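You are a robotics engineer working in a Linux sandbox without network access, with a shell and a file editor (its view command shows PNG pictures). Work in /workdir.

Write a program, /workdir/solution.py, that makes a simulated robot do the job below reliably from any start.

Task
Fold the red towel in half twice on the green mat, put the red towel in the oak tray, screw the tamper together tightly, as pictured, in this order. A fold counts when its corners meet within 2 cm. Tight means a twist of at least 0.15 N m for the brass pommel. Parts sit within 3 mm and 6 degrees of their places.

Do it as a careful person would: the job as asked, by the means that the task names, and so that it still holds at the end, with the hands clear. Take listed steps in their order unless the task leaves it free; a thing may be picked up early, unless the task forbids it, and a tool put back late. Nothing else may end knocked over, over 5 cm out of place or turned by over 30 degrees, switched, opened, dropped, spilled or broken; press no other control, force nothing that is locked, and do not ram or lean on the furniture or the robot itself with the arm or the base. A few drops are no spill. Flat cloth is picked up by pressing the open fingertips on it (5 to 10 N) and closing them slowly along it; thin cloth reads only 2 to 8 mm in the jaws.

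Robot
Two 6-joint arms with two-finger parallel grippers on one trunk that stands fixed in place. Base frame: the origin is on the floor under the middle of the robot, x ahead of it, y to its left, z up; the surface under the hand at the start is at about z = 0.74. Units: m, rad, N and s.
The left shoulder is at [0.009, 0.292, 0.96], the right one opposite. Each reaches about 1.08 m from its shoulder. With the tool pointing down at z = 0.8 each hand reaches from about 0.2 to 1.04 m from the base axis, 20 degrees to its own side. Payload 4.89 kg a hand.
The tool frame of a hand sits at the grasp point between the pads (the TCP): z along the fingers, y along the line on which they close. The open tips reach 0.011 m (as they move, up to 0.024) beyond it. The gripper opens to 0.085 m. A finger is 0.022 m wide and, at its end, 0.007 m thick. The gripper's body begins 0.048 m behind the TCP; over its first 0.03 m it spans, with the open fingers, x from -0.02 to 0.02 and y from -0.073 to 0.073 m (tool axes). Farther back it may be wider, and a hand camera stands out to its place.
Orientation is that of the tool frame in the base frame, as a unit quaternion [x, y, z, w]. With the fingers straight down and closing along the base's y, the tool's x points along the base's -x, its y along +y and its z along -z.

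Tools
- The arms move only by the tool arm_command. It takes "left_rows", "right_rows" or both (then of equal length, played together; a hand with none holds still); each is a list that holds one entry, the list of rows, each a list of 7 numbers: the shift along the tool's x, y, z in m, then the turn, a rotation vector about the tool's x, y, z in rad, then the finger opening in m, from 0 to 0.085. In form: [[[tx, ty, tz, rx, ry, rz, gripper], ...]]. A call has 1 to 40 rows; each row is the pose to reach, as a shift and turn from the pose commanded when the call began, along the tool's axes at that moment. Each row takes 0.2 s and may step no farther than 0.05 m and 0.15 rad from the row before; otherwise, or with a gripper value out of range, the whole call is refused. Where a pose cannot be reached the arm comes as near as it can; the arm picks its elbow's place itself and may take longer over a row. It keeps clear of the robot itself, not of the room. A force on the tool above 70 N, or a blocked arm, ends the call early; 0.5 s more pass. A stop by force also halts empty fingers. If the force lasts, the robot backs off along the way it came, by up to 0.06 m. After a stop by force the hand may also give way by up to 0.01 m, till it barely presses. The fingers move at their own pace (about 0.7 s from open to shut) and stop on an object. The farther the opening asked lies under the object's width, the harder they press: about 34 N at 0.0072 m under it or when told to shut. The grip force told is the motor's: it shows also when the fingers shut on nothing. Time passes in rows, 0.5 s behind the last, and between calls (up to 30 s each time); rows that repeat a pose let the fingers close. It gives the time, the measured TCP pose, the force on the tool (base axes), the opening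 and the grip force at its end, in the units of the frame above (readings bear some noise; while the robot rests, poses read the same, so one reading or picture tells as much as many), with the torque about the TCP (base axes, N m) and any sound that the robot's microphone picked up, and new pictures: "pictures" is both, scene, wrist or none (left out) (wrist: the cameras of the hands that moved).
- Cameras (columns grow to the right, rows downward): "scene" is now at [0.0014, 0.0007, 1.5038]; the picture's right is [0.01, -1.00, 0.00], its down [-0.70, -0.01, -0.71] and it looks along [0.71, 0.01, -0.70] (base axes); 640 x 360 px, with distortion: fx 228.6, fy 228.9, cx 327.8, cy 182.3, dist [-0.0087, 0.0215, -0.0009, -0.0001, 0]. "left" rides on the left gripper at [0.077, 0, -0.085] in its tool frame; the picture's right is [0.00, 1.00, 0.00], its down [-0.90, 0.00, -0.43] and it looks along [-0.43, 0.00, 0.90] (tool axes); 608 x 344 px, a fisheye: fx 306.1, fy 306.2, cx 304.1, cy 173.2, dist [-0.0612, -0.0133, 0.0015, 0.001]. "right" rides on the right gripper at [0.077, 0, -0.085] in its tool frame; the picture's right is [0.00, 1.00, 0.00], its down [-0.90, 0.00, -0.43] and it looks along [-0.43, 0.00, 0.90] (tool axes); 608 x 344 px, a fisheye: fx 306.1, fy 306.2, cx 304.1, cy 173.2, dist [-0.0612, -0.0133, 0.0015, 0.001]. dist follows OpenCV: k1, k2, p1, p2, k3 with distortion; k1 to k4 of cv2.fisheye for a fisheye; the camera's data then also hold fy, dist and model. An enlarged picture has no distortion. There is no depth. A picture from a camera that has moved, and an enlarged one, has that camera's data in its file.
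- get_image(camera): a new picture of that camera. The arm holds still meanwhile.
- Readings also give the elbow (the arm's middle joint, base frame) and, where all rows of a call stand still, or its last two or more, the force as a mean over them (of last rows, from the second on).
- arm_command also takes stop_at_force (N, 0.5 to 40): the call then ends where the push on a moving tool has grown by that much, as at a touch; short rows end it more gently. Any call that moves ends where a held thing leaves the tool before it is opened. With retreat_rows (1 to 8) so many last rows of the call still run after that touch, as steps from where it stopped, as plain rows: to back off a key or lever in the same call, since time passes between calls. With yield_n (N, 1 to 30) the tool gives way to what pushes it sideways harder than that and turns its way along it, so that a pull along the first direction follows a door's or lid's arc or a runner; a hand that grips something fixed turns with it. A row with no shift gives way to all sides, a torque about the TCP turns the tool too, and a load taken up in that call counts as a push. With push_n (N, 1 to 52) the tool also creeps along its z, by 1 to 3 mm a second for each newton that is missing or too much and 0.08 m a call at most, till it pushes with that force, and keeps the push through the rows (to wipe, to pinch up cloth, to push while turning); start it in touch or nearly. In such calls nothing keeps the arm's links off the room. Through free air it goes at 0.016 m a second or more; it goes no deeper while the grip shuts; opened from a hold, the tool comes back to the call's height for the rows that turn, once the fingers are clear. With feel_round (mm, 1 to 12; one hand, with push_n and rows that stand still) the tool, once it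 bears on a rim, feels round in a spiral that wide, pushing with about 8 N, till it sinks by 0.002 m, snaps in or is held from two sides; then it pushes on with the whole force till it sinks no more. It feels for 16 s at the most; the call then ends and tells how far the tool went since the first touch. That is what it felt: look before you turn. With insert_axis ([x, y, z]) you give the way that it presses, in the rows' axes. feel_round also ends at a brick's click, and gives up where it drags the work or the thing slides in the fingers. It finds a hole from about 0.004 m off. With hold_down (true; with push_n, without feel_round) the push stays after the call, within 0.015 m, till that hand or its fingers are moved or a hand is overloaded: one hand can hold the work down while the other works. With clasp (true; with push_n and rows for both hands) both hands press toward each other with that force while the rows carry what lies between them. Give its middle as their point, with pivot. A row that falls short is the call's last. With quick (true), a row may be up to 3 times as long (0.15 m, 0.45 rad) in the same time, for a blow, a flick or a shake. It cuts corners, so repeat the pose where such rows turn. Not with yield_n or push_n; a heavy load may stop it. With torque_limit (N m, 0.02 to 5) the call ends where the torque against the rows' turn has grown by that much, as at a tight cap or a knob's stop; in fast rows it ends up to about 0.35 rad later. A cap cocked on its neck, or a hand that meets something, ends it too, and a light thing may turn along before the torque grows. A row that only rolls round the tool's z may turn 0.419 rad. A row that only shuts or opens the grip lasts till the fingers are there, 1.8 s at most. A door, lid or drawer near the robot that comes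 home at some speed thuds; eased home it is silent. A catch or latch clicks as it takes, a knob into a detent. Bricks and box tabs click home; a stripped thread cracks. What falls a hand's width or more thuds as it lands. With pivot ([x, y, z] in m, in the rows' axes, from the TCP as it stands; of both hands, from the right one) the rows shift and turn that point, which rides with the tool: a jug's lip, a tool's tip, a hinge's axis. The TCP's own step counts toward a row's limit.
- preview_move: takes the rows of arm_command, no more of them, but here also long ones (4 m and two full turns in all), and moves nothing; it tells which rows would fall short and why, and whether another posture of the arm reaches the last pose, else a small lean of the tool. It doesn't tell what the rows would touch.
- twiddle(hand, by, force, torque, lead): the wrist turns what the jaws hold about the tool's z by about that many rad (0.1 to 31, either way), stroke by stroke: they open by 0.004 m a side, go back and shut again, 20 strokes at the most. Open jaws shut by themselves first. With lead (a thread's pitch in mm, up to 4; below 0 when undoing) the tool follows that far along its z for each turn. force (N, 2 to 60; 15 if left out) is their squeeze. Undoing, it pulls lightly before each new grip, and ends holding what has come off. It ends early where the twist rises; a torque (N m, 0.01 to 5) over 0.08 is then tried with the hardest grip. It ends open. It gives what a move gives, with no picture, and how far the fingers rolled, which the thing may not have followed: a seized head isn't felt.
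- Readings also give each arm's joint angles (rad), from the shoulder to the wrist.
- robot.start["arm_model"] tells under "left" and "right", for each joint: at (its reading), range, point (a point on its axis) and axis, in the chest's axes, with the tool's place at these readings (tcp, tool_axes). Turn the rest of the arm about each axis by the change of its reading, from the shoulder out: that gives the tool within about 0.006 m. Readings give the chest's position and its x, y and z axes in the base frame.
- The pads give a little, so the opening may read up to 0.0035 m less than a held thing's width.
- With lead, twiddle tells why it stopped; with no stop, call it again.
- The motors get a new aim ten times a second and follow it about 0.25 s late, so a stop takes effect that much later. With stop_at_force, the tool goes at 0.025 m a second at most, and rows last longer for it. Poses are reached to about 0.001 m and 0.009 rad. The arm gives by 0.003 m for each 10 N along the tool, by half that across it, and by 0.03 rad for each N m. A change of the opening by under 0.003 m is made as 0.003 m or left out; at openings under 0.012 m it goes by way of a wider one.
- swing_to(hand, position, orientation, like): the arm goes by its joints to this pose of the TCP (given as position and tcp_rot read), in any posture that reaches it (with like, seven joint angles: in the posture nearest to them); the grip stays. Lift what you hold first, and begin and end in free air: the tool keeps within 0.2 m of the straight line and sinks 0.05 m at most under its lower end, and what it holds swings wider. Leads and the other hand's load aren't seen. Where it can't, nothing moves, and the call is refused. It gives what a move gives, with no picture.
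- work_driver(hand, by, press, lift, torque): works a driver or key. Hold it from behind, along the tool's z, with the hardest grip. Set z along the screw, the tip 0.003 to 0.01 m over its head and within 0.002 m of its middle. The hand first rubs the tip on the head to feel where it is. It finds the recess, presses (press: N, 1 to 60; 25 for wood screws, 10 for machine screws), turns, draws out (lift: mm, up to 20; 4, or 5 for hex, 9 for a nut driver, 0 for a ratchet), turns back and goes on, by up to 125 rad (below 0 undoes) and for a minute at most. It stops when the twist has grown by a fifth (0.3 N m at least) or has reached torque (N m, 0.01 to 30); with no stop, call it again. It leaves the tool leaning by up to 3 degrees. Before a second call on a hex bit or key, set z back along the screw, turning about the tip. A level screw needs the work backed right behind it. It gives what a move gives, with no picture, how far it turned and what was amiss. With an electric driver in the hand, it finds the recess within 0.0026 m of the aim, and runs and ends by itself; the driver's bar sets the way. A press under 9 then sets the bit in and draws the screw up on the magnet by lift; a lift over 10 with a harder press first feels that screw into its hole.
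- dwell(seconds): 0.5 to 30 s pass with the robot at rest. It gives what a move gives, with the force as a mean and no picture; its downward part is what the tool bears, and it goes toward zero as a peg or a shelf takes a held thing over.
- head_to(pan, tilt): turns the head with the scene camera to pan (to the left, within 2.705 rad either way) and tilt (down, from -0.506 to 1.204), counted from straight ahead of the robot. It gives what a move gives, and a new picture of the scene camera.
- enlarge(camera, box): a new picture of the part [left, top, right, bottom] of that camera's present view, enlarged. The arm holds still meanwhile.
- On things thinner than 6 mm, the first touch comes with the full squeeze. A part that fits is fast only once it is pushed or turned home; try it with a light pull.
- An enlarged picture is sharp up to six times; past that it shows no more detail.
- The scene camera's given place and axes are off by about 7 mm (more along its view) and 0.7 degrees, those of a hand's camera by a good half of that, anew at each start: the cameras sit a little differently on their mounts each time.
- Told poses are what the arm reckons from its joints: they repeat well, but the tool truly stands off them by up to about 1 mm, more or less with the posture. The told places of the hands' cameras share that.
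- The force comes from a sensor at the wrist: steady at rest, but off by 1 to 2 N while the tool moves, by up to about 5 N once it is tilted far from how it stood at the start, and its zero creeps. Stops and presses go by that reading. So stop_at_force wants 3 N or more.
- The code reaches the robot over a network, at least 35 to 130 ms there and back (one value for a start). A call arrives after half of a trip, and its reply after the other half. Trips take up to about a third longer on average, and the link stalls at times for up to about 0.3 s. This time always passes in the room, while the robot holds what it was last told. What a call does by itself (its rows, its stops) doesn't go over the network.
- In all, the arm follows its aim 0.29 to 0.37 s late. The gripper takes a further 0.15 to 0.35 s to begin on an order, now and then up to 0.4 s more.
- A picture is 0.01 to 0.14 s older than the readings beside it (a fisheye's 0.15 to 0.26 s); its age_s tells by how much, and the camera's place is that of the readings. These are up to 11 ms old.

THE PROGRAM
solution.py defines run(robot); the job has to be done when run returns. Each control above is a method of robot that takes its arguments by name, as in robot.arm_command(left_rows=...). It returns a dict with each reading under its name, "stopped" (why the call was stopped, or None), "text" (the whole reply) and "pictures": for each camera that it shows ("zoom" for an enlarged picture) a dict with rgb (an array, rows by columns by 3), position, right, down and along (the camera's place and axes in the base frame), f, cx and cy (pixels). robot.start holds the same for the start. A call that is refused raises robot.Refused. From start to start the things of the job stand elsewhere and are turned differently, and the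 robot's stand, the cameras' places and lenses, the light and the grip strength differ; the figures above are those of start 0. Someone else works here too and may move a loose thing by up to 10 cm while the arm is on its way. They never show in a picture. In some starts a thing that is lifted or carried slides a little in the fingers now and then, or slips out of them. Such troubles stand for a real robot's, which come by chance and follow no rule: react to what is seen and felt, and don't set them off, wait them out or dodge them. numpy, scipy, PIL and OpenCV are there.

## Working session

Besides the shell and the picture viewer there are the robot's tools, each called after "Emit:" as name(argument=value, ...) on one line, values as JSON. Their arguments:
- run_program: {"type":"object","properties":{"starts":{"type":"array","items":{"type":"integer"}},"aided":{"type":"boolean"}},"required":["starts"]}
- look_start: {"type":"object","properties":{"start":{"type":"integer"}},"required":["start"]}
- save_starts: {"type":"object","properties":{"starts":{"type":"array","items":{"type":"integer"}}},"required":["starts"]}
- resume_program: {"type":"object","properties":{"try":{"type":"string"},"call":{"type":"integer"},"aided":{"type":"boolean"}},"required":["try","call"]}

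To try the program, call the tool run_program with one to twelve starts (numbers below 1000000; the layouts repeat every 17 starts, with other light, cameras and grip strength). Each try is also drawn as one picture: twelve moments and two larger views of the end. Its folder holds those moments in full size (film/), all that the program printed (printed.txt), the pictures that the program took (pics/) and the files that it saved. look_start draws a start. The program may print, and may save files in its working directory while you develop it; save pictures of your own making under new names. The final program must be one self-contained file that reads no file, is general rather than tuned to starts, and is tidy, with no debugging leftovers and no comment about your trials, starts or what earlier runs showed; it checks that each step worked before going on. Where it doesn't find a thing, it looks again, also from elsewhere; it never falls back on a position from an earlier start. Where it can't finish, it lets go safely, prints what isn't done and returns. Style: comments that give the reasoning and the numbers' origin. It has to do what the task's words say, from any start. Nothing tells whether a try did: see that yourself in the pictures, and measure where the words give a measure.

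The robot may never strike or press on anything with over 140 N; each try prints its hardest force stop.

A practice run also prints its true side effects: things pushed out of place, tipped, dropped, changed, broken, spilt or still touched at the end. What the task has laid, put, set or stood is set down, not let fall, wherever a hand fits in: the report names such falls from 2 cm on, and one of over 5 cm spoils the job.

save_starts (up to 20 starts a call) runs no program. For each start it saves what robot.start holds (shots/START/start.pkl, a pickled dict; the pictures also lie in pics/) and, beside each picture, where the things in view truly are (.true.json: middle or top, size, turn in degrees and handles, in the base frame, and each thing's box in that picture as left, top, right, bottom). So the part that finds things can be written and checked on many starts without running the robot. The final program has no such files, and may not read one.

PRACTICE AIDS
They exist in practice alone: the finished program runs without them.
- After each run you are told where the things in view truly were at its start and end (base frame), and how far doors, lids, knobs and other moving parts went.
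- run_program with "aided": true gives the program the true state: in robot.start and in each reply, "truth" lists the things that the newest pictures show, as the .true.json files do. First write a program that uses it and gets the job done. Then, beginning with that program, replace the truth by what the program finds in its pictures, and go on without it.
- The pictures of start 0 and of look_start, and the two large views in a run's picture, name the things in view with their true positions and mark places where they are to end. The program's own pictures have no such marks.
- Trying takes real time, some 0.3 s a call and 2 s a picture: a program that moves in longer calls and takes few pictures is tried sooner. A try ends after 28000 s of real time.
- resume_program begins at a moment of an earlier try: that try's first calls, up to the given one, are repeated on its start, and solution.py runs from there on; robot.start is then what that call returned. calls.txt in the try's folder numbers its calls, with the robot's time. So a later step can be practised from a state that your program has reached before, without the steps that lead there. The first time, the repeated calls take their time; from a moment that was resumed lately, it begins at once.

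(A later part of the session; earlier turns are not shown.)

```bash
cd /workdir/dev; cat a_head.py dbg.py b_motion.py c_cam.py
```

```text
import contextlib
import copy
import functools
import itertools

import cv2
import numpy as np
from scipy import ndimage, optimize, stats
from scipy.spatial.transform import Rotation as Rot

HANDS = ("left", "right")
SIDE = {"left": 1.0, "right": -1.0}          # sign of y on each hand's own side
OTHER = {"left": "right", "right": "left"}
UP = np.array([0.0, 0.0, 1.0])


class Trouble(Exception):
    """A step cannot be finished; the text says why."""


class Mishap(Trouble):
    """An attempt went wrong in a way that a fresh attempt can mend."""


def unit(v):
    v = np.asarray(v, float)
    return v / (np.linalg.norm(v) + 1e-12)


def wrap(angle, period=2 * np.pi):
    return (angle + period / 2) % period - period / 2


def heading(v):
    return float(np.arctan2(v[1], v[0]))


def bearing(angle):
    return np.array([np.cos(angle), np.sin(angle)])


def at(xy, z):
    return np.array([xy[0], xy[1], z], float)


def down(yaw=0.0, nod=0.0):
    """Fingers down. At yaw 0 they close along the base's y and the camera is on the robot's
    side. nod swings the fingers away from the camera about their closing line, so both
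    fingertips stay equally high."""
    return Rot.from_rotvec([0, 0, yaw]) * Rot.from_quat([0, 1, 0, 0]) * Rot.from_rotvec([0, -nod, 0])


import time as _time, pickle as _pickle
_T0=_time.time()
def LOG(*a):
    with open('log.txt','a') as f:
        f.write(' '.join(str(np.round(x,3).tolist()) if isinstance(x,(np.ndarray,float,np.floating)) else str(x) for x in a)+'\n')
_N=[0]
def SAVE(name,im):
    _N[0]+=1
    cv2.imwrite(f'd{_N[0]:03d}_{name}.jpg',im[...,::-1] if im.ndim==3 else im,[cv2.IMWRITE_JPEG_QUALITY,90])
_TRUTH={}
def TRUE(reply,name):
    for t in reply.get('truth',[]): _TRUTH[t['name']]=t
    return _TRUTH.get(name)
def TW(a,tag):
    t=TRUE(a.reply,'red towel'); C=t and np.array(t['own_corners'])
    d=[] if not t else np.round([1000*np.linalg.norm(C[i]-C[j]) for i,j in ((0,3),(1,2),(0,1),(2,3),(0,2),(1,3))]).astype(int).tolist()
    LOG(f"[{a.reply['clock']:.0f}s]",tag,*( (str(np.round(C*1000).astype(int).tolist()).replace(' ',''),t['lies_open'],str(d).replace(' ','')) if t else ()),'w',*[float(round(a.width(h)*1000,1)) for h in HANDS], 'STOP '+str(a.reply['stopped'])[:100] if a.reply['stopped'] else '')
    if 'short' in a.reply['text'] or 'out of reach' in a.reply['text']: LOG('    TEXT',[l[:200] for l in a.reply['text'].split('\n') if 'short' in l or 'reach' in l])
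    return C
def KEEP(cell,top):
    C=TW(cell.arms,'look'); SAVE('top',top.rgb)
    cv2.imwrite(f'k{_N[0]:03d}.png',top.rgb[...,::-1])
    with open(f'k{_N[0]:03d}.txt','w') as f: f.write(repr(dict(C=None if C is None else C.tolist(),mat=[cell.mat.centre.tolist(),cell.mat.half.tolist(),float(cell.mat.yaw)])))
    top.n=_N[0]
def AID(cell,tips):
    C=np.array(_TRUTH['red towel']['own_corners'])
    for t in tips: t.corner=float(np.linalg.norm(C[:,:2]-t.xy,axis=1).min()<0.012)
def MARK(top,tips,pinches):
    im=top.rgb.copy(); P=lambda xy: tuple(int(round(v)) for v in top.plan.to_cell(xy))
    cv2.drawContours(im,cv2.findContours(top.mask.astype(np.uint8),0,1)[0],-1,(255,255,0),1)
    for t in tips: cv2.circle(im,P(t.xy),int(3+5*max(t.corner,0)),(0,255,255),1)
    for p in pinches:
        cv2.line(im,P(p.edge),P(p.edge+p.inward*p.depth),(0,0,255),2)
    if 'red towel' in _TRUTH:
        for i,c in enumerate(_TRUTH['red towel']['own_corners']): cv2.putText(im,str(i),tuple(np.array(P(np.array(c)))+[-4,4]),0,0.45,(0,0,0),1)
    cv2.imwrite(f'd{top.n:03d}_top.jpg',im[...,::-1])
CAP=1e9; VAR={'bite':0.036}
# ---------------------------------------------------------------------------- motion

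class ArmModel:
    """Kinematics from robot.start["arm_model"], to pick poses that the arm can reach."""

    def __init__(self, model, chest):
        self.used = [i for i, a in enumerate(model["axis"]) if np.linalg.norm(a) > 0.5]
        self.home = np.array(model["at"])[self.used]
        self.limits = np.array(model["range"])[self.used]
        self.points = np.array(model["point"])[self.used] + chest
        self.axes = np.array([unit(model["axis"][i]) for i in self.used])
        self.tcp = np.array(model["tcp"]) + chest
        self.tool = Rot.from_matrix(np.array(model["tool_axes"]).T).as_matrix()

    def forward(self, q):
        turn, shift, points, axes = np.eye(3), np.zeros(3), [], []
        for own, point, axis in zip(Rot.from_rotvec(self.axes * (q - self.home)[:, None]).as_matrix(),
                                    self.points, self.axes):
            points.append(turn @ point + shift)
            axes.append(turn @ axis)
            shift = shift + turn @ (point - own @ point)
            turn = turn @ own
        return turn @ self.tcp + shift, turn @ self.tool, np.array(points), np.array(axes)

    def reaches(self, position, rot, bend=0.3):
        """True if the pose is reached in the start's posture with the elbow bent by `bend`."""
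        q, goal = self.home.copy(), rot.as_matrix()
        for _ in range(30):
            tcp, tool, points, axes = self.forward(q)
            error = np.r_[position - tcp, 0.3 * Rot.from_matrix(goal @ tool.T).as_rotvec()]
            if np.linalg.norm(error) < 5e-4:
                return q[2] > bend and abs(q[4]) > 0.35 and abs(q[5]) < self.limits[5, 1] - 0.1
            jac = np.vstack([np.cross(axes, tcp - points).T, 0.3 * axes.T])
            step = np.linalg.solve(jac.T @ jac + 1e-4 * np.eye(6), jac.T @ error)
            q = np.clip(q + step * min(1.0, 0.5 / np.abs(step).max()), *self.limits.T)
        return False


class Arms:
    """Moves both hands to poses in the base frame and keeps track of what was commanded."""

    def __init__(self, robot):
        self.robot, self.reply = robot, robot.start
        chest = np.array(self.reply["chest position"])
        self.model = {h: ArmModel(self.reply["arm_model"][h], chest) for h in HANDS}
        self.pos = {h: self.measured(h)[0] for h in HANDS}
        self.rot = {h: self.measured(h)[1] for h in HANDS}
        self.gap = {h: min(0.085, self.width(h)) for h in HANDS}

    def measured(self, hand):
        return np.array(self.reply[hand + "_position"]), Rot.from_quat(self.reply[hand + "_tcp_rot"])

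    def width(self, hand):
        return self.reply[hand + "_width"]

    def force(self, hand):
        return np.array(self.reply.get(hand + "_mean force", self.reply[hand + "_wrist_force"]))

    def take_reply(self, reply):
        """After a stop or a press the commanded pose is no longer the last row: where the
        reading differs by more than the arm's accuracy (1 mm, 0.009 rad), go by the reading."""
        self.reply = reply
        for hand in HANDS:
            pos, rot = self.measured(hand)
            if np.linalg.norm(pos - self.pos[hand]) > 0.0015:
                self.pos[hand] = pos
            if (rot.inv() * self.rot[hand]).magnitude() > 0.012:
                self.rot[hand] = rot
        return reply

    def rows(self, paths):
        return {h + "_rows": [[np.r_[self.rot[h].inv().apply(p - self.pos[h]), (self.rot[h].inv() * r).as_rotvec(), g].tolist()
                               for p, r, g in path]] for h, path in paths.items()}

    def play(self, paths, **options):
        """paths: for each hand equally many (position, rotation, opening), one a row."""
        for first in range(0, len(next(iter(paths.values()))), 40):
            part = {h: path[first:first + 40] for h, path in paths.items()}
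            reply = self.robot.arm_command(**self.rows(part), **options)
            for hand, path in part.items():
                self.pos[hand], self.rot[hand], self.gap[hand] = path[-1]
            if self.take_reply(reply)["stopped"]:
                if 'as was asked' not in reply['stopped'] and 'left the tool' not in reply['stopped']: LOG('HARDSTOP', reply['clock'], reply['stopped'][:150])
                break
        return self.reply

    def paths(self, waypoints, step=0.045):
        """Straight lines through waypoints, each {hand: (position, rotation, opening)}; None
        keeps a value. The hands arrive together. Rows may step 0.05 m and 0.15 rad at most."""
        hands = {h for w in waypoints for h in w}
        now = {h: (self.pos[h], self.rot[h], self.gap[h]) for h in hands}
        paths = {h: [] for h in hands}
        for waypoint in waypoints:
            goal = {h: tuple(old if new is None else new for new, old in
                             zip(waypoint.get(h, (None,) * 3), now[h])) for h in hands}
            shift = {h: np.asarray(goal[h][0], float) - now[h][0] for h in hands}
            turn = {h: (now[h][1].inv() * goal[h][1]).as_rotvec() for h in hands}
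            count = max(1, *(int(np.ceil(max(np.linalg.norm(shift[h]) / step, np.linalg.norm(turn[h]) / 0.145)))
                             for h in hands))
            for h in hands:
                paths[h] += [(now[h][0] + shift[h] * k, now[h][1] * Rot.from_rotvec(turn[h] * k), goal[h][2])
                             for k in np.arange(1, count + 1) / count]
                now[h] = paths[h][-1]
        return paths

    def follow(self, *waypoints, step=0.045, settle=0, **options):
        return self.play({h: p + p[-1:] * settle for h, p in self.paths(waypoints, step).items()}, **options)

    def free(self, *waypoints):
        """Asks the robot whether it can go this way without meeting itself or falling short."""
        paths = {h: p[::-1][::1 + len(p) // 41][::-1] for h, p in self.paths(waypoints).items()}
        text = self.robot.preview_move(**self.rows(paths))["text"]
        if "fall short" in text: LOG('   preview:', text[:150])
        return "fall short" not in text

    def way(self, goal, *then):
        """How the hands get to their poses: together, or one after the other if they would meet."""
        singly = [{h: pose} for h, pose in goal.items()]
        return next((way for way in ([goal], singly, singly[::-1]) if self.free(*way, *then)), None)

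    def draw_back(self):
        """Each hand goes up and to its own side, as soon as the other leaves it room."""
        for hand in HANDS * 2:
            raised = at(self.pos[hand], max(self.pos[hand][2], 0.92))
            aside = {hand: self.pose(hand, [0.65, SIDE[hand] * 0.33, 1.0], -SIDE[hand] * 0.8)}
            for via in (raised, raised + [0, SIDE[hand] * 0.1, 0], raised + [-0.1, 0, 0.05]):
                if self.free({hand: (via, None, None)}, aside):
                    self.follow({hand: (via, None, None)}, aside)
                    break

    def arrive(self, goal, **options):
        way = self.way(goal)
        if not way:
            self.draw_back()
            way = self.way(goal)
        if not way:
            raise Mishap("the hands could not get there")
        return self.follow(*way, **options)

    def go(self, hand, position=None, rot=None, gap=None, **options):
        return self.follow({hand: (position, rot, gap)}, **options)

    def leaning(self, hand, position, yaw=0.0, least=0.0):
        """The most upright rotation that reaches there: leaning the fingers away from the
        shoulder brings the wrist nearer to it."""
        away = unit(np.asarray(position)[:2] - self.model[hand].points[0][:2])
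        for lean in np.arange(least, 1.5, 0.08):
            rot = Rot.from_rotvec(lean * np.array([away[1], -away[0], 0])) * down(yaw)
            if self.model[hand].reaches(position, rot, 0.4):
                break
        return rot

    def pose(self, hand, position, yaw=0.0, gap=None):
        position = np.asarray(position, float)
        return position, self.leaning(hand, position, yaw), gap


# ---------------------------------------------------------------------------- cameras

class View:
    """A picture with its camera: maps between base-frame points and pixels."""

    def __init__(self, picture):
        self.rgb = picture["rgb"]
        self.origin = np.array(picture["position"], float)
        self.axes = np.array([picture["right"], picture["down"], picture["along"]], float)
        self.focal = np.array([picture["f"], picture.get("fy", picture["f"])])
        self.centre = np.array([picture["cx"], picture["cy"]])
        self.dist = np.array(picture.get("dist", np.zeros(5)), float)
        self.fisheye = picture.get("model") == "fisheye"

    def remounted(self, tool, error):
        """The same picture from a camera shifted and turned by `error`, given in the tool's axes."""
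        view = copy.copy(self)
        view.origin = self.origin + tool.apply(error[:3])
        view.axes = Rot.from_rotvec(tool.apply(error[3:])).apply(self.axes)
        return view

    def pixels(self, points):
        x, y, z = np.moveaxis((np.asarray(points, float) - self.origin) @ self.axes.T, -1, 0)
        k = self.dist
        if self.fisheye:
            r = np.hypot(x, y) + 1e-12
            t = np.arctan2(r, z)
            s = t * (1 + k[0] * t ** 2 + k[1] * t ** 4 + k[2] * t ** 6 + k[3] * t ** 8) / r
            u, v = x * s, y * s
        else:
            x, y = x / np.maximum(z, 1e-3), y / np.maximum(z, 1e-3)
            r2 = x * x + y * y
            s = 1 + k[0] * r2 + k[1] * r2 ** 2 + k[4] * r2 ** 3
            u = x * s + 2 * k[2] * x * y + k[3] * (r2 + 2 * x * x)
            v = y * s + k[2] * (r2 + 2 * y * y) + 2 * k[3] * x * y
        return np.stack([u, v], -1) * self.focal + self.centre

    def rays(self, pixels):
        flat = ((np.asarray(pixels, float).reshape(-1, 1, 2) - self.centre) / self.focal)
        undo = cv2.fisheye.undistortPoints if self.fisheye else cv2.undistortPoints
        flat = undo(flat, np.eye(3), self.dist).reshape(-1, 2)
        rays = np.c_[flat, np.ones(len(flat))] @ self.axes
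        return (rays / np.linalg.norm(rays, axis=1)[:, None]).reshape(np.shape(pixels)[:-1] + (3,))

    def on_level(self, pixels, z):
        rays = self.rays(pixels)
        return self.origin + rays * ((z - self.origin[2]) / rays[..., 2:])

    def sample(self, points, image=None):
        uv = self.pixels(points).astype(np.float32)
        return cv2.remap(self.rgb if image is None else image, uv[..., 0], uv[..., 1], cv2.INTER_LINEAR)


class Plan:
    """A grid on a level plane, as seen from above: rows run toward the robot, columns to its right."""

    def __init__(self, centre, half, z, res=0.001):
        self.corner, self.res, self.z = np.asarray(centre[:2]) + half, res, z
        rows, cols = np.meshgrid(*(np.arange(int(2 * h / res) + 1) for h in half), indexing="ij")
        self.xy = self.corner - np.stack([rows, cols], -1) * res
        self.points = np.concatenate([self.xy, np.full(rows.shape + (1,), z)], -1)

    def to_xy(self, col_row):
        return self.corner - np.asarray(col_row, float)[..., ::-1] * self.res

    def to_cell(self, xy):
        return ((self.corner - np.asarray(xy)[..., :2]) / self.res)[..., ::-1]
```

```bash
cd /workdir/dev; cat d_cell.py e_look.py
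```

```text
# ---------------------------------------------------------------------------- the work place

TABLE = 0.74            # height of the table, from the task
MAT = TABLE + 0.002     # the mat is a thin sheet on it


def chroma(rgb, blur=0.7):
    """ln(R/G) and ln(B/G): they depend little on shade, and a colour cast only shifts them."""
    logs = np.log(cv2.GaussianBlur(rgb.astype(np.float32), (0, 0), blur) + 3)
    return logs[..., 0] - logs[..., 1], logs[..., 2] - logs[..., 1]


def is_green(rgb):
    """The mat's green exceeds its red and blue by 14 % or more; white things stay under 5 %."""
    return np.maximum(*chroma(rgb, 1.0)) < -0.07


def disk(radius):
    return cv2.getStructuringElement(cv2.MORPH_ELLIPSE, (2 * radius + 1,) * 2)


def morph(mask, operation, radius):
    return cv2.morphologyEx(mask.astype(np.uint8), operation, disk(radius)) > 0


def largest(mask):
    labels, count = ndimage.label(mask)
    return labels == 1 + np.bincount(labels.ravel())[1:].argmax() if count else mask


class Rectangle:
    """A level rectangle; `half` holds its half sides along `yaw` (within 45 degrees of x) and across."""

    def __init__(self, centre, half, yaw):
        self.centre, self.half, self.yaw = np.array(centre, float), np.array(half, float), yaw
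        self.axes = np.array([bearing(yaw), bearing(yaw + np.pi / 2)])

    @classmethod
    def around(cls, points):
        centre, size, degrees = cv2.minAreaRect(np.asarray(points, np.float32) * 1000)
        yaw = wrap(np.radians(degrees), np.pi / 2)
        swapped = round((np.radians(degrees) - yaw) / (np.pi / 2)) % 2
        return cls(np.array(centre) / 1000, np.array(size[::-1] if swapped else size) / 2000, yaw)

    def point(self, along, across):
        return self.centre + np.stack(np.broadcast_arrays(along, across), -1) @ self.axes

    def local(self, xy):
        return (np.asarray(xy)[..., :2] - self.centre) @ self.axes.T

    def depth(self, xy):
        """How far inside the rim these points are."""
        return (self.half - np.abs(self.local(xy))).min(-1)


class Cell:
    """The robot at its table: knows the mat, and where the hand cameras truly sit."""

    def __init__(self, robot):
        self.robot, self.arms = robot, Arms(robot)
        self.mount = {h: np.zeros(6) for h in HANDS}
        self.mat = self.front = None

    def view(self, hand, picture=None):
        picture = picture or self.robot.get_image(camera=hand)["pictures"][hand]
        return View(picture).remounted(self.arms.measured(hand)[1], self.mount[hand])

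    def head_view(self, box=None):
        """The head's picture, or an enlarged part of it, turned so that it agrees with the hands about the mat."""
        reply = self.robot.enlarge(camera="scene", box=box) if box else self.robot.get_image(camera="scene")
        return View(reply["pictures"]["zoom" if box else "scene"]).remounted(Rot.identity(), self.mount["head"])

    def spot_mat(self):
        """Roughly, with the head; if need be with the hands drawn aside and the head turned."""
        head = View(self.robot.start["pictures"]["scene"])
        for pan in (0.0, 0.4, -0.4):
            if mat := green_patch([head]):
                return mat, head
            self.arms.follow({h: self.arms.pose(h, [0.5, SIDE[h] * 0.45, TABLE + 0.3]) for h in HANDS})
            head = View(self.robot.head_to(pan=pan, tilt=0.78)["pictures"]["scene"])
        raise Trouble("the green mat is not to be seen")

    def survey(self):
        """The hand cameras are some 4 mm and 0.4 degrees off their told mounts. The mat's rim
        must come out the same from every pose, which gives both the mounts and the mat."""
        arms, (rough, head), shots = self.arms, self.spot_mat(), []
        mat = rough
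        for along, across, height, yaw in ((0.03, 0.17, 0.25, 3.0), (-0.04, 0.15, 0.22, 1.5), (-0.05, 0.17, 0.30, 0)) * 2:
            reply = arms.follow({h: arms.pose(h, at(mat.point(along, SIDE[h] * across), MAT + height),
                                              -SIDE[h] * yaw, 0.085) for h in HANDS}, settle=2, pictures="wrist")
            shots += [(h, View(reply["pictures"][h]), arms.measured(h)[1]) for h in HANDS]
            if yaw == 0:
                mat = green_patch([view for _, view, _ in shots]) or mat
                if fit := fit_mat_and_mounts(mat, shots):
                    break
        else:
            raise Trouble("the hand cameras do not show the mat's rim")
        self.mat, self.mount = fit
        seen, true = (unit(at(m.centre, MAT) - head.origin) for m in (rough, self.mat))
        self.mount["head"] = np.r_[0, 0, 0, np.cross(seen, true)]
        self.front = table_front(self.mat, [view.remounted(tool, self.mount[h]) for h, view, tool in shots[-2:]])
        LOG('mat', self.mat.centre, self.mat.half * 2, self.mat.yaw, 'front', self.front, 'true', TRUE(self.robot.start, 'green mat'))
        LOG('mount', *[self.mount[h] * 1000 for h in (*HANDS, 'head')]); LOG('rough', rough.centre, rough.half * 2, mat.centre, mat.half * 2)


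def green_patch(views):
    """The rectangle around the mat's green, or None if less than half a towel's area of it shows."""
    plan = Plan([0.8, 0.0], np.array([0.5, 0.8]), MAT, 0.004)
    green = largest(np.any([morph(is_green(view.sample(plan.points)), cv2.MORPH_OPEN, 2) for view in views], 0))
    return Rectangle.around(plan.xy[green]) if green.sum() * plan.res ** 2 > 0.04 else None


def rim_pixels(view, mat, reach):
    """Pixels on the mat's rim, sought within `reach` of where `mat` has it, with the rim's side."""
    steps, found = np.arange(-reach, reach, 0.0005), []
    for axis in (0, 1):
        for sign in (-1, 1):
            normal = sign * mat.axes[axis]
            starts = mat.centre + normal * mat.half[axis] + np.outer(
                np.linspace(-0.93, 0.93, 40) * mat.half[1 - axis], mat.axes[1 - axis])
            points = np.concatenate([starts[:, None] + steps[:, None] * normal,
                                     np.full((40, len(steps), 1), MAT)], -1)
            for line, rgb in zip(points, view.sample(points)):
                green = is_green(rgb[None])[0]
                rise = ndimage.gaussian_filter1d(rgb[:, 0].astype(float), 2, order=1)
                k = 12 + rise[12:-12].argmax()
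                # Green inside and a far brighter, neutral table outside: not the towel or a finger.
                if green[k - 12:k - 8].all() and rgb[k + 10].min() > 1.25 * rgb[k - 10].max():
                    weight = np.maximum(rise[k - 6:k + 7] - 0.3 * rise[k], 0) + 1e-9
                    found.append(np.r_[view.pixels(np.average(line[k - 6:k + 7], 0, weight)), axis, sign])
    return np.array(found).reshape(-1, 4)


def fit_mat_and_mounts(mat, shots):
    """None unless all four sides of the rim were seen."""
    spread = np.tile([0.004] * 3 + [0.007] * 3, 2)
    x = np.r_[np.zeros(12), mat.centre, mat.half, mat.yaw]

    def unpack(x):
        return Rectangle(x[12:14], x[14:16], x[16]), dict(zip(HANDS, x[:12].reshape(2, 6)))

    def misfit(x, rims):
        mat, mount = unpack(x)
        errors = [x[:12] / spread]
        for (hand, view, tool), rim in zip(shots, rims):
            if len(rim):
                local = mat.local(view.remounted(tool, mount[hand]).on_level(rim[:, :2], MAT))
                axis = rim[:, 2].astype(int)
                errors.append((local[np.arange(len(rim)), axis] * rim[:, 3] - mat.half[axis]) / 0.001)
        return np.concatenate(errors)

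    for reach in (0.035, 0.012):
        mat, mount = unpack(x)
        rims = [rim_pixels(view.remounted(tool, mount[hand]), mat, reach) for hand, view, tool in shots]
        sides = np.unique(np.concatenate(rims)[:, 2:], axis=0, return_counts=True)[1]
        if len(sides) < 4 or sides.min() < 15:
            return None
        x = optimize.least_squares(misfit, x, args=(rims,), loss="soft_l1", x_scale=0.001).x
    LOG('rim', [len(r) for r in rims], np.percentile(np.abs(misfit(x, rims)[12:]), [50, 90, 99]))
    return unpack(x)


def table_front(mat, views):
    """The table's front edge, in the mat's `along`: where the white before the mat ends."""
    along = -mat.half[0] - np.arange(0.008, 0.15, 0.001)
    xy = mat.point(along[:, None], np.linspace(-1.2, 1.2, 25) * mat.half[1])
    points = np.concatenate([xy, np.full(xy.shape[:2] + (1,), TABLE)], -1)
    white = np.max([view.sample(points).min(-1) for view in views], 0)
    return along[np.percentile(np.argmax(white < 0.6 * np.median(white[0]), 0), 75).astype(int)]


# ---------------------------------------------------------------------------- seeing the towel

LONG, SHORT = 0.357, 0.247      # the towel's sides, measured on the mat
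STRIPES = 0.04                  # their spacing
FIRST_STRIPE = (0.02, 0.005)    # from a short and from a long hem, give or take 4 mm
NEAR, FAR = -1, 1


def mat_tint(rgb):
    green = is_green(rgb)
    return [np.median(c[green]) if green.any() else -0.2 for c in chroma(rgb)]


def tints(rgb, reference=None):
    """Chroma less the mat's own. The towel's red then reads (1.1, 0.05), its cream stripes and the
    white table about (0.3, 0.15), the oak (0.57, -0.26)."""
    return np.array(chroma(rgb)) - np.reshape(mat_tint(rgb if reference is None else reference), (2, 1, 1))


class Tip:
    """A place on the towel's outline; `corner` (0 to 1) is how much it looks like one of its own corners."""

    def __init__(self, xy, inward, corner=0.0):
        self.xy, self.inward, self.corner = xy, inward, corner


class Top:
    """The towel as one picture shows it, redrawn from straight above at 1 mm a cell."""

    def __init__(self, view, mat, across=0.0):
        self.mat, self.plan = mat, Plan(mat.point(0, across), mat.half + [0.08, 0.14], MAT + 0.002)
        self.rgb = view.sample(self.plan.points)
        red, blue = tints(self.rgb)
        self.cream = np.clip(1 - (red - 0.3) / 0.7, 0, 1)
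        on_mat, cloth = mat.depth(self.plan.xy) > 0.003, red > 0.2
        body = largest(morph(morph((red > 0.7) & (blue > -0.15), cv2.MORPH_OPEN, 1), cv2.MORPH_CLOSE, 9))   # bridges the stripes
        hems = cloth & on_mat & morph(body, cv2.MORPH_DILATE, 12)                                       # stripes along the outline
        self.mask = ndimage.binary_fill_holes(largest(morph(hems | (body & (cloth | ~on_mat)), cv2.MORPH_OPEN, 2)))
        self.share = self.mask.sum() * self.plan.res ** 2 / (LONG * SHORT)      # of the open towel's area
        self.shows_towel = self.share > 0.04

    def cells(self, image, xy):
        col_row = self.plan.to_cell(xy)
        return ndimage.map_coordinates(image.astype(np.float32), [col_row[..., 1], col_row[..., 0]], order=1)

    def outline(self):
        """Points 1 mm apart, counterclockwise."""
        if not self.shows_towel:
            raise Mishap("the towel is not where it was")
        contours = cv2.findContours(self.mask.astype(np.uint8), cv2.RETR_EXTERNAL, cv2.CHAIN_APPROX_NONE)[0]
        xy = ndimage.gaussian_filter1d(self.plan.to_xy(contours[0][:, 0]), 1.5, axis=0, mode="wrap")
        arc = np.r_[0, np.cumsum(np.linalg.norm(np.diff(xy, axis=0), axis=1))]
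        return np.stack([np.interp(np.arange(0, arc[-1], 0.001), arc, c) for c in xy.T], -1)

    def weave(self):
        """The stripes' direction at each cell as exp(4i * angle), times their contrast."""
        smooth = cv2.GaussianBlur(self.cream, (0, 0), 1.5)
        slope = -cv2.Sobel(smooth, cv2.CV_32F, 0, 1) - 1j * cv2.Sobel(smooth, cv2.CV_32F, 1, 0)
        return slope ** 4 / (np.abs(slope) ** 2 + 1e-9) * morph(self.mask, cv2.MORPH_ERODE, 4)

    def along_weave(self, xy, way):
        """How well the stripes at these points run along and across `way`: about 0.6 on smooth cloth if they do."""
        weave = self.cells(self.weave.real, xy) + 1j * self.cells(self.weave.imag, xy)
        return (weave * np.exp(-4j * heading(way))).real.sum() / (np.abs(weave).sum() + 1e-6)

    def hem_between(self, p, q):
        """0 to 1: whether a band of cloth lies beside the line pq with its stripes along that line."""
        along = unit(q - p)
        line = p + np.arange(0, np.linalg.norm(q - p), 0.002)[:, None, None] * along
        bands = [line + side * np.arange(0.006, 0.045, 0.002)[:, None] * [-along[1], along[0]] for side in (-1, 1)]
        return np.clip(max(self.along_weave(band, along) * self.cells(self.mask, band).mean() for band in bands) / 0.5, 0, 1)

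    def tips(self):
        """Where the outline turns outward by 40 degrees or more within 15 mm either way. On a towel
        that lies nearly open 25 degrees will do, since a curled corner looks round."""
        xy, least = self.outline, 0.7 if self.share < 0.9 else 0.45
        ahead, behind = np.roll(xy, -15, 0) - xy, np.roll(xy, 15, 0) - xy
        turn = wrap(np.arctan2(*ahead.T[::-1]) - np.arctan2(*-behind.T[::-1]))
        peaks = np.flatnonzero((turn == ndimage.maximum_filter1d(turn, 31, mode="wrap")) & (turn > least))
        return [self.tip(np.roll(xy, -k, 0)) for k in peaks]

    def tip(self, outline):
        """The tip at the outline's first point. A corner has two hems at a right angle, both along the stripes."""
        hems = np.array([unit(outline[k * 30] - outline[k * 5]) for k in (1, -1)])
        patch = outline[0] + np.stack(np.meshgrid(*[np.arange(0, 0.04, 0.002)] * 2), -1) @ hems
        fit = np.mean([self.along_weave(patch, hem) for hem in hems]) - 0.5 * abs(hems[0] @ hems[1])
        return Tip(outline[0], unit(outline[20] + outline[-20] - 2 * outline[0]), np.clip(fit / 0.4 + 0.3, 0, 1))

    def edge_near(self, xy):
        """The nearest tip, else the nearest outline, or None. A raised tip is seen up to 3 cm off."""
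        for points in ([tip.xy for tip in self.tips()], self.outline):
            nearest = min(points, key=lambda point: np.linalg.norm(point - xy), default=np.inf)
            if np.linalg.norm(nearest - xy) < 0.032:
                return nearest
        return None


class Sheet:
    """A four-cornered silhouette. Corners are keyed by (NEAR or FAR, hand), and lie where straight lines
    through the outline, 3 to 10 cm from the corner, meet; `blunt` is how far the cloth stays short of them."""

    def __init__(self, top):
        self.top, self.box, self.corners, self.blunt = top, Rectangle.around(top.outline), {}, {}
        on_mat = top.mat.depth(top.outline) > 0.006     # on the white table a cream hem does not show
        for key in itertools.product((NEAR, FAR), HANDS):
            signs = np.array([key[0], SIDE[key[1]]])
            inside, lines = self.box.half - self.box.local(top.outline) * signs, []
            for axis in (0, 1):
                near = (np.abs(inside[:, 1 - axis] - 0.065) < 0.035) & (inside[:, axis] < 0.04)
                hem = inside[near & on_mat if (near & on_mat).sum() > 30 else near]
                lines.append(np.polyfit(hem[:, 1 - axis], hem[:, axis], 1) if len(hem) > 20 else np.zeros(2))
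            slopes = np.clip([line[0] for line in lines], -0.5, 0.5)
            meet = np.linalg.solve([[1, -slopes[0]], [-slopes[1], 1]], [line[1] for line in lines])
            self.corners[key] = self.box.point(*((self.box.half - meet) * signs))
            self.blunt[key] = np.linalg.norm(top.outline - self.corners[key], axis=1).min()
        self.depths = np.array([np.linalg.norm(self.corners[FAR, h] - self.corners[NEAR, h]) for h in HANDS])
        self.widths = np.array([np.linalg.norm(self.corners[end, "left"] - self.corners[end, "right"]) for end in (NEAR, FAR)])
        LOG('  sheet', round(top.share, 3), 'box', (self.box.half * 2000).astype(int), round(self.box.yaw, 2), 'd', (self.depths * 1000).astype(int), 'w', (self.widths * 1000).astype(int), *[x for k in self.corners for x in ((self.corners[k] * 1000).astype(int), int(self.blunt[k] * 1000))])

    def measures(self, depth, width, within):
        return max(*np.abs(self.depths - depth), *np.abs(self.widths - width)) < within

    def top_layer_off(self):
        """How far the top layer's near left corner lies from the silhouette's, by the phase of its stripes."""
        inward = np.array([[1], [-1]]) * self.box.axes
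        patch = np.stack(np.meshgrid(*[np.arange(0.02, 0.1, 0.001)] * 2), -1).reshape(-1, 2) @ inward
        cream, normals, offsets = self.top.cells(self.top.cream, self.corners[NEAR, "left"] + patch), [], []
        for way, first in zip(inward, FIRST_STRIPE):
            fan = bearing(heading(way) + np.arange(-0.3, 0.3, 0.01)).T
            waves = np.exp(2j * np.pi * fan @ patch.T / STRIPES) @ (cream - cream.mean())
            best = np.abs(waves).argmax()
            normals.append(fan[best])
            offsets.append(wrap(np.angle(waves[best]) / (2 * np.pi) * STRIPES - first, STRIPES))
        LOG('  top layer', np.linalg.solve(normals, offsets) * 1000)
        return np.linalg.norm(np.linalg.solve(normals, offsets))

    def tip(self, end, hand):
        return Tip(self.corners[end, hand], -unit(np.array([end, SIDE[hand]]) @ self.box.axes), 1.0)


def look_down(cell, along=-0.06, across=0.0):
    """From 0.33 m a hand's camera sees a mat's area short of the fingertips; the other hand stands aside."""
    arms, mat = cell.arms, cell.mat
    hand = "left" if across >= 0 else "right"
    other = OTHER[hand]
    arms.arrive({hand: arms.pose(hand, at(mat.point(along, across + SIDE[hand] * 0.02), MAT + 0.33), 0, 0.085),
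                 other: arms.pose(other, at(mat.point(-0.06, SIDE[other] * 0.3), MAT + 0.22), 0, 0.04)}, settle=1)
    top = Top(cell.view(hand), mat, across)
    KEEP(cell, top)
    return top


# ---------------------------------------------------------------------------- seeing the tray

TRAY = np.array([0.114, 0.086])     # half its outer sides, measured in pictures; its walls are 6 mm thick
TRAY_FLOOR, TRAY_RIM = TABLE + 0.006, TABLE + 0.028


def fit_tray(view, near, reach):
    """The tray's rim within `reach` of that place, or None: oak along its inside and none along its outside.
    That holds with the towel or a finger before part of it, and not for the wooden floor."""
    plan = Plan(near, reach + np.array([0.15, 0.15]), TRAY_RIM, 0.002)
    red, blue = tints(view.sample(plan.points), view.rgb)
    oak = ((red > 0.38) & (blue < -0.08)).astype(np.float32)
    offsets, fits = Plan(np.zeros(2), np.array([0.16, 0.16]), 0, plan.res).xy, []
    for yaw in np.arange(-0.6, 0.6, 0.015):
        depth = Rectangle((0, 0), TRAY, yaw).depth(offsets)
        bands = np.clip(depth / plan.res, -1, 1) * (np.abs(depth) < 0.01)
        score = cv2.filter2D(oak, -1, (bands / bands.clip(0).sum()).astype(np.float32), borderType=cv2.BORDER_CONSTANT)
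        score[np.abs(plan.xy - near).max(-1) > reach] = 0
        fits.append((score.max(), yaw, plan.xy.reshape(-1, 2)[score.argmax()]))
    score, yaw, centre = max(fits, key=lambda fit: fit[0])
    LOG('  tray', score, centre, np.degrees(yaw), 'true', _TRUTH.get('towel tray', {}).get('top'), _TRUTH.get('towel tray', {}).get('yaw')); SAVE('tray', view.rgb)
    return Rectangle(centre, TRAY, yaw) if score > 0.5 else None


def find_tray(cell):
    """Looks over the table to the left of the mat, and last straight down on what it has found."""
    arms, places = cell.arms, [cell.mat.point(*place) for place in ((0, 0.33), (0.1, 0.42), (-0.05, 0.45), (0, 0.15))]
    for place in places:
        for _ in range(2):
            arms.arrive({"left": arms.pose("left", at(place - [0.03, 0], MAT + 0.27), 0, 0.085)}, settle=1)
            tray = fit_tray(cell.view("left"), place, 0.14)
            if tray is None:
                break
            if np.linalg.norm(tray.centre - place) < 0.06:
                return tray
            place = tray.centre
    raise Trouble("the oak tray is not to be seen")
```

```bash
cd /workdir/dev; cat f_cloth.py g_spread.py
```

```text
# ---------------------------------------------------------------------------- handling cloth

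TIP = 0.024     # the shut fingertips lie this far beyond the TCP


def fingertips(arms, hand):
    return arms.pos[hand] + arms.rot[hand].apply([0, 0, TIP])


def span(arms):
    return np.linalg.norm(fingertips(arms, "left") - fingertips(arms, "right"))


def tip_pose(arms, hand, point, yaw, gap=None, lean=0.0):
    """The pose that puts the fingertips at this point."""
    rot = arms.leaning(hand, np.asarray(point) + TIP * UP, yaw, lean)
    return point - rot.apply([0, 0, TIP]), rot, gap


def finger_reach(gap):
    """How far the tips lie beyond the TCP: 0.011 m open, 0.024 m shut, on an arc in between."""
    return TIP - 0.013 * (gap / 0.085) ** 2.3


class Pinch:
    """How a hand takes an edge of cloth: one finger `depth` inside it and one just beyond it,
    closing along `inward`, with the camera turned toward `away` as far as that allows."""

    pins = 1    # the inner finger stays put while the jaws shut

    def __init__(self, cell, hand, tip, away, depth=0.034, least_nod=0.0):
        self.hand, self.edge, self.depth, self.floor, self.cost = hand, tip.xy, depth, MAT, np.inf
        self.shift = np.zeros(2)        # where to go after a miss
        choices = []
        for skew, flip, nod in itertools.product(np.arange(-1.2, 1.21, 0.2), (0, np.pi), np.arange(least_nod, 0.7, 0.07)):
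            yaw = -SIDE[hand] * 0.8 + wrap(heading(tip.inward) + np.pi / 2 + skew + flip + SIDE[hand] * 0.8)
            clear_of_cards = cell.mat.local(tip.xy - 0.12 * bearing(yaw))[0] < cell.mat.half[0] + 0.025
            if abs(yaw + SIDE[hand] * 0.8) < 2.5 and clear_of_cards:
                choices.append((2 * abs(skew) + 2 * nod + 0.3 * (1 + bearing(yaw) @ away) ** 2, yaw, nod, skew))
        for cost, self.yaw, self.nod, skew in sorted(choices):
            self.inward = bearing(heading(tip.inward) + skew)
            if all(cell.arms.model[hand].reaches(*self.pose(lift)[:2], bend) for lift, bend in ((0, 0.3), (0.09, 0.15))):
                self.cost = cost
                break

    def over(self, xy, lift, gap, rot):
        """A nodding finger, 0.022 m wide, touches with one edge; that edge goes to the spot."""
        return at(xy, self.floor + 0.002 + lift) - rot.apply([min(0.009, 0.05 * self.nod), 0, finger_reach(gap)]), rot, gap

    def pose(self, lift=0.0):
        gap = self.depth + 0.008
        return self.over(self.edge + self.inward * (self.depth - gap / 2), lift, gap, down(self.yaw, self.nod))


class Ridge(Pinch):
    """Both fingers on the cloth, shutting evenly on a ridge that rises at the tip."""

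    pins = 0

    def pose(self, lift=0.0):
        return self.over(self.edge, lift, self.depth, down(self.yaw, self.nod))


def is_clear(mat, xy):
    """Whether a finger fits beside this point: parts may touch the mat's right rim, the tray stands 19 mm
    from its left one, and the cards 40 mm behind it."""
    along, across = mat.local(xy)
    return -0.012 < along + mat.half[0] and along < mat.half[0] - 0.008 and 0.012 - mat.half[1] < across < mat.half[1] - 0.004


def holds(arms, hand, least=0.0006):
    """One layer reads 1.5 mm in the jaws, a hem that is barely caught 1 mm, empty jaws under 0.4 mm."""
    return arms.gap[hand] == 0 and arms.width(hand) > least


def touch_down(arms, pose, pinches):
    """Brings the fingertips onto the cloth, gently enough to feel a part or the tray's rim in their way."""
    arms.follow({p.hand: pose(p, 0.032) for p in pinches}, settle=1)
    if arms.follow({p.hand: pose(p, 0.002) for p in pinches}, step=0.005, settle=1, stop_at_force=8)["stopped"]:
        LOG('  touched', [arms.pos[p.hand][2] - pose(p, 0)[0][2] for p in pinches])
        if max(arms.pos[p.hand][2] - pose(p, 0)[0][2] for p in pinches) > 0.016:
            raise Mishap("a finger met something beside the towel")


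def gather(arms, pinches):
    """Presses the open tips on with 7 N and shuts them slowly. The hand moves along as they shut, so
    that the inner finger pins the cloth and the outer one gathers the edge against it."""
    touch_down(arms, lambda p, lift: p.pose(lift), pinches)
    paths = {}
    for p in pinches:
        gap = arms.gap[p.hand]
        steps = np.linspace(gap, 0.014, 5)[1:]
        asked = np.r_[[gap] * 4, steps, 0, 0, 0]
        reached = np.r_[[gap] * 5, steps, 0.007, 0.003]     # the fingers lag by a row
        paths[p.hand] = [(arms.pos[p.hand] + at(p.pins * p.inward * (gap - r) / 2, 0), arms.rot[p.hand], g)
                         for g, r in zip(asked, reached)]
    arms.play(paths, push_n=7)
    arms.follow({p.hand: (arms.pos[p.hand] + 0.015 * UP, None, 0) for p in pinches}, settle=1)
    TW(arms, 'pinched')


def catch(arms, pinches, least=0.00135):
    """Tells whether all these hands got hold. A miss, or a hem barely caught, is tried again a little deeper."""
    empty = list(pinches)
    for _ in range(4):
        gather(arms, empty)
        empty = [p for p in empty if not holds(arms, p.hand, least)]
        if not empty:
            break
        for p in empty:
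            p.depth, p.edge = p.depth + 0.004, p.edge + p.shift
    return not empty


def hover(cell, pinches):
    """Brings the hands over their spots and looks again from there, since the towel may have been moved."""
    if not all(np.isfinite(p.cost) for p in pinches):
        raise Mishap("the towel lies out of reach")
    reply = cell.arms.arrive({p.hand: p.pose(0.09) for p in pinches}, settle=2, pictures="wrist")
    return [Top(cell.view(p.hand, reply["pictures"].get(p.hand)), cell.mat) for p in pinches]


def carry(arms, *waypoints, **options):
    """Moves hands that hold cloth, and checks that they still do."""
    reply = arms.follow(*waypoints, **options)
    if not all(holds(arms, h) for h in waypoints[0]):
        TW(arms, 'SLIP')
        raise Mishap("the towel slipped out of the fingers")
    if reply["stopped"] and "stop_at_force" not in options:
        TW(arms, 'STOPPED')
        raise Mishap("a hand was stopped while it carried the towel")
    return reply


def let_go(arms, hands):
    arms.follow({h: (None, None, 0.025) for h in hands}, settle=1)
    arms.follow({h: (arms.pos[h] + 0.07 * UP, None, None) for h in hands})


def iron(arms, pinches, reach=0.07):
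    """Lays curled corners flat: the inner finger pins the cloth `reach` from the corner, and the outer one
    sweeps out to it as the jaws open. That one is tilted 3 mm clear, so as not to drag the towel."""
    def pose(p, gap, lift):
        tilt = Rot.from_rotvec(0.003 / (gap + 0.007) * np.array([-p.inward[1], p.inward[0], 0]))
        return p.over(p.edge + p.inward * (reach - gap / 2), 0.001 + lift, gap, tilt * down(p.yaw, p.nod))

    asked = np.r_[[0.013] * 4, np.linspace(0.02, reach - 0.009, 7), [reach - 0.009] * 3]
    reached = np.r_[asked[0], asked[:-1]]
    arms.arrive({p.hand: pose(p, asked[0], 0.05) for p in pinches})
    touch_down(arms, lambda p, lift: pose(p, asked[0], lift), pinches)
    arms.play({p.hand: [(*pose(p, r, 0.002)[:2], g) for g, r in zip(asked, reached)] for p in pinches}, push_n=5)
    arms.follow(*[{p.hand: (arms.pos[p.hand] + lift, None, reach - 0.005) for p in pinches}       # well up, in case cloth clings
                  for lift in ([0, 0, 0.05], [-0.04, 0, 0.15])])
    TW(arms, 'ironed')


# ---------------------------------------------------------------------------- spreading the towel
#
# Cloth that hangs from two points and is drawn onto the table lands with its own corners trailing.
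# From such a corner a hem leads to the next hold, and a towel held by a long hem lands flat.

# How blunt a corner may be. A far one curls up, and shows all its curl. A near one curls down, so the mat
# hides most of it until the towel is lifted.
BLUNT = {FAR: 0.011, NEAR: 0.007}


def hanging_length(cell, hands):
    """How far the towel hangs below the fingertips, by the head's picture. It is dark from that side,
    so it is told from the oak and the floor by red and blue together."""
    tips = [fingertips(cell.arms, h) for h in hands]
    reach, drop = 0.06 + np.linalg.norm(tips[0] - tips[-1]) / 2, np.arange(0, 0.43, 0.003)
    points = np.mean(tips, 0) + np.arange(-reach, reach, 0.003)[:, None] * at(cell.mat.axes[1], 0) - drop[:, None, None] * UP
    view = cell.head_view()
    red, blue = tints(view.sample(points), view.rgb)
    cloth = largest(morph(morph((red > 0.55) & (red + 2 * blue > 0.35), cv2.MORPH_CLOSE, 4), cv2.MORPH_OPEN, 1))
    SAVE('sheet', np.hstack([view.sample(points), view.sample(points) * cloth[..., None]]))
    return drop[cloth.any(1)].max() if cloth.sum() > 300 else 0.3


def lay_from_two(cell, pinches):
    """Lifts the towel by two points, draws it taut, and drags it over the table's front edge onto the mat.
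    The jaws reach 2 cm below a hem, and that strip would flop over. With the fingers leaning toward
    each other, as the corners' diagonals do, the hem itself is what is taut."""
    arms, mat = cell.arms, cell.mat
    left, right = (fingertips(arms, h)[:2] for h in HANDS)
    middle, half, angle = (left + right) / 2, span(arms) / 2, wrap(heading(left - right) - mat.yaw - np.pi / 2)

    def hands(along, height, lean, turned=1.0):
        """In the end side by side, with the cameras outward."""
        centre, way = middle + turned * (mat.point(along, 0.01) - middle), bearing(mat.yaw + np.pi / 2 + (1 - turned) * angle)
        poses = {}
        for p in pinches:
            side = SIDE[p.hand]
            point, yaw = at(centre + side * half * way, MAT + height), p.yaw + turned * (mat.yaw - side * np.pi / 2 - p.yaw)
            rot = Rot.from_rotvec(side * lean * at(-mat.axes[0], 0)) * tip_pose(arms, p.hand, point, yaw)[1]
            poses[p.hand] = point - rot.apply([0, 0, TIP]), rot, None
        return poses

    path = [hands(-0.06, *pose) for pose in ((0.12, 0, 0.1), (0.24, 0, 0.4), (0.32, 0.4, 0.7), (0.36, 0.9))]
    if not arms.free(*path):
        raise Mishap("the arms would meet in lifting the towel")
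    carry(arms, *path, settle=1)
    TW(arms, 'lifted')
    half = 0.215
    carry(arms, hands(-0.06, 0.36, 0.9), step=0.005, stop_at_force=3)
    half, length = min(span(arms) / 2 - 0.001, 0.167), hanging_length(cell, HANDS)
    TW(arms, 'taut'); LOG('  span', span(arms), 'length', length)
    front, end = cell.front, np.clip(length - mat.half[0], 0.08, 0.1)
    extra = max(length - 0.26, 0)       # what is longer than the mat is deep is piled up at the held end
    path = [(front - 0.13, min(length + 0.05, 0.36), 0.9), (front - 0.13, 0.05, 0.9),      # creased flaps get below the edge,
            (front - 0.04, 0.05, 0.9), (front - 0.02, 0.11, 0.9),                          # which then combs them out
            (end - 0.11 + extra, 0.11 + extra, 0.9), (end - 0.07 + 0.7 * extra, 0.07 + 1.5 * extra, 0.4), (end - 0.03, 0.025, 0), (end, 0.008, 0)]
    carry(arms, *[hands(*pose) for pose in path], step=0.04)
    TW(arms, 'laid')
    let_go(arms, HANDS)


def lay_from_one(cell, hand):
    """Lays the towel across the mat from one hand, so that its lowest corner trails."""
    arms, mat, side, other = cell.arms, cell.mat, SIDE[hand], OTHER[hand]

    def over(across, height):
        return {hand: tip_pose(arms, hand, at(mat.point(-0.02, side * across), MAT + height), -side * 0.8)}

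    LOG('  one hand', hand)
    raised = {h: at(arms.pos[h], max(arms.pos[h][2], MAT + 0.25)) for h in HANDS}
    ahead = at(max(-0.06 - mat.local(fingertips(arms, hand))[0], 0) * mat.axes[0], 0)       # first of all, over the table
    arms.follow(*[{h: (raised[h] + k * ahead, None, 0.04 * (h == other)) for h in HANDS} for k in (0, 1)])
    arms.arrive({other: arms.pose(other, at(mat.point(-0.06, -side * 0.44), MAT + 0.3), side * 0.8)})
    carry(arms, over(-0.03, 0.4), over(-0.13, 0.44), step=0.035, settle=3)
    length = hanging_length(cell, [hand])
    TW(arms, 'hangs'); LOG('  length', length)
    end = min(length - 0.13, 0.17)
    carry(arms, over(-0.13, min(length + 0.02, 0.44)), over(end, max(length - 0.3, 0) + 0.04), over(end, 0.015), step=0.035)
    let_go(arms, [hand])


def merit(top, a, b):
    """What two tips are worth as holds: best are corners at the ends of a long hem. Stripes along the
    line between them show a hem that no other layer covers; lifting a covered one twists the towel."""
    apart = np.linalg.norm(a.xy - b.xy)
    hem = top.hem_between(a.xy, b.xy) ** 2 * np.interp(apart, [0.24, 0.29, 0.34], [0, 0.7, 1])
    return a.corner + b.corner + 3 * min(apart / LONG, 1) + 4 * hem


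def choose_pair(cell, top, tips, chance):
    """The best two tips that the hands can take side by side; one behind the other, the arms would meet.
    chance() keeps a choice that leads nowhere from being repeated."""
    pairs = [(a, b) for a, b in itertools.permutations(tips, 2) if np.linalg.norm(a.xy - b.xy) > 0.16 and unit(a.xy - b.xy)[1] > 0.5]
    for a, b in sorted(pairs, key=lambda pair: chance() - merit(top, *pair))[:6]:
        pinches = [Pinch(cell, h, tip, SIDE[h] * unit(a.xy - b.xy)) for h, tip in zip(HANDS, (a, b))]
        if all(np.isfinite(p.cost) for p in pinches) and cell.arms.way(*[{p.hand: p.pose(lift) for p in pinches} for lift in (0.09, 0)]):
            LOG('  pair', a.xy, b.xy, a.corner, b.corner, 'hem', top.hem_between(a.xy, b.xy), 'cost', sum(p.cost for p in pinches), [float(round(p.yaw, 2)) for p in pinches])
            return pinches
    return None


def fetch(cell):
    """Takes the towel where it lies widest, on the mat or beside it, and lays it across the mat."""
    arms, mat = cell.arms, cell.mat
    for across in (0, 0.25, -0.2):
        top = look_down(cell, across=across)
        room = ndimage.distance_transform_edt(top.mask).clip(0, 30) * (mat.local(top.plan.xy)[..., 0] > cell.front + 0.012)
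        if top.shows_towel and not top.mask[:, [0, -1]].any():
            break
    else:
        raise Trouble("the red towel is not to be seen on the table")
    if mat.local(top.outline)[:, 1].max() > mat.half[1]:
        room *= np.abs(find_tray(cell).depth(top.plan.xy) - 0.003) > 0.028      # no finger on the tray's rim
    spot = top.plan.xy.reshape(-1, 2)[(room + 20 * mat.depth(top.plan.xy)).argmax()]
    hand = "left" if mat.local(spot)[1] > -0.05 else "right"
    ridge = Ridge(cell, hand, Tip(spot, mat.axes[1]), -mat.axes[0], 0.036)
    arms.arrive({OTHER[hand]: arms.pose(OTHER[hand], at(mat.point(-0.06, -SIDE[hand] * 0.36), MAT + 0.3))})
    arms.arrive({hand: ridge.pose(0.07)})
    arms.go(hand, *ridge.pose(), step=0.005, stop_at_force=6)
    ridge.floor += arms.pos[hand][2] - ridge.pose()[0][2]
    if not catch(arms, [ridge]):
        raise Mishap("the towel was not caught")
    lay_from_one(cell, hand)
    return -SIDE[hand] * mat.axes[1]


def open_out(cell, top, trailing, chance):
    """One round of spreading. `trailing` is the side on which the last round left a corner; returns the next."""
    arms, mat = cell.arms, cell.mat
    tips = [tip for tip in top.tips() if is_clear(mat, tip.xy)] if top.shows_towel else []
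    for tip in tips if trailing is not None else ():
        tip.corner += 0.5 * ((top.outline - tip.xy) @ trailing < 0.03).all()
    pinches = choose_pair(cell, top, tips, chance)
    MARK(top, tips, pinches or [])
    if not pinches:
        return fetch(cell)
    for p, seen in zip(pinches, hover(cell, pinches)):
        LOG('  refine', p.hand, p.edge, seen.edge_near(p.edge), 'yaw', p.yaw, 'nod', p.nod)
        p.edge = seen.edge_near(p.edge)
        if p.edge is None:
            raise Mishap("the towel is not where it was")
    if not catch(arms, pinches):
        raise Mishap("the towel was not caught")
    lay_from_two(cell, pinches)
    return -mat.axes[0]


def lies_open(sheet):
    """Flat but for curled corners, and lengthwise on the mat."""
    mat = sheet.top.mat
    return (sheet.top.share > 0.93 and sheet.measures(SHORT, LONG, 0.025) and max(sheet.blunt.values()) < 0.03
            and abs(sheet.box.yaw - mat.yaw) < 0.3 and mat.depth(list(sheet.corners.values())).min() > -0.02)


def smooth(cell, sheet):
    """The far hem was held last: it may have flopped over toward the robot, about 3 cm wide, and its corners
    curl up. Near corners mostly curl down, which sweeping does not mend, so only too blunt ones are tried."""
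    def sweep(tips, reach=0.07):
        pinches = [Pinch(cell, h, tip, SIDE[h] * axes[1]) for h, tip in tips.items() if is_clear(cell.mat, tip.xy)]
        if not pinches or not all(np.isfinite(p.cost) for p in pinches):
            return sheet
        iron(cell.arms, pinches, reach)
        return Sheet(look_down(cell))

    axes = sheet.box.axes
    if sheet.top.share > 0.85 and sheet.measures(SHORT - 0.03, LONG, 0.014):
        LOG('  unflop')
        sheet = sweep({h: Tip(sheet.corners[FAR, h] + np.array([0.022, -0.035 * SIDE[h]]) @ axes, -axes[0]) for h in HANDS}, 0.085)
    for end, allowed in ((FAR, 0), (FAR, BLUNT[FAR]), (NEAR, BLUNT[NEAR])):
        if lies_open(sheet):
            sheet = sweep({h: sheet.tip(end, h) for h in HANDS if sheet.blunt[end, h] >= allowed})
    return sheet


def spread(cell, random):
    trailing, leeway, best, stalled = None, 0.0, 0.0, 0
    for _ in range(25):
        top = look_down(cell)
        if top.shows_towel:
            sheet = smooth(cell, Sheet(top))
            top = sheet.top
            if lies_open(sheet):
                if all(blunt < BLUNT[end] + leeway for (end, _), blunt in sheet.blunt.items()):
                    return sheet
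                leeway += 0.0004        # a corner may be creased for good
        if cell.arms.reply['clock'] > CAP: raise Trouble('cap')
        stalled = 0 if top.share > min(best + 0.03, 0.85) else stalled + 1
        best = max(best, top.share) if stalled else top.share
        trailing = open_out(cell, top, trailing, lambda: random.uniform(0, min(0.3 + 0.5 * stalled, 2.5)))
    raise Mishap("the towel does not lie open yet")
```

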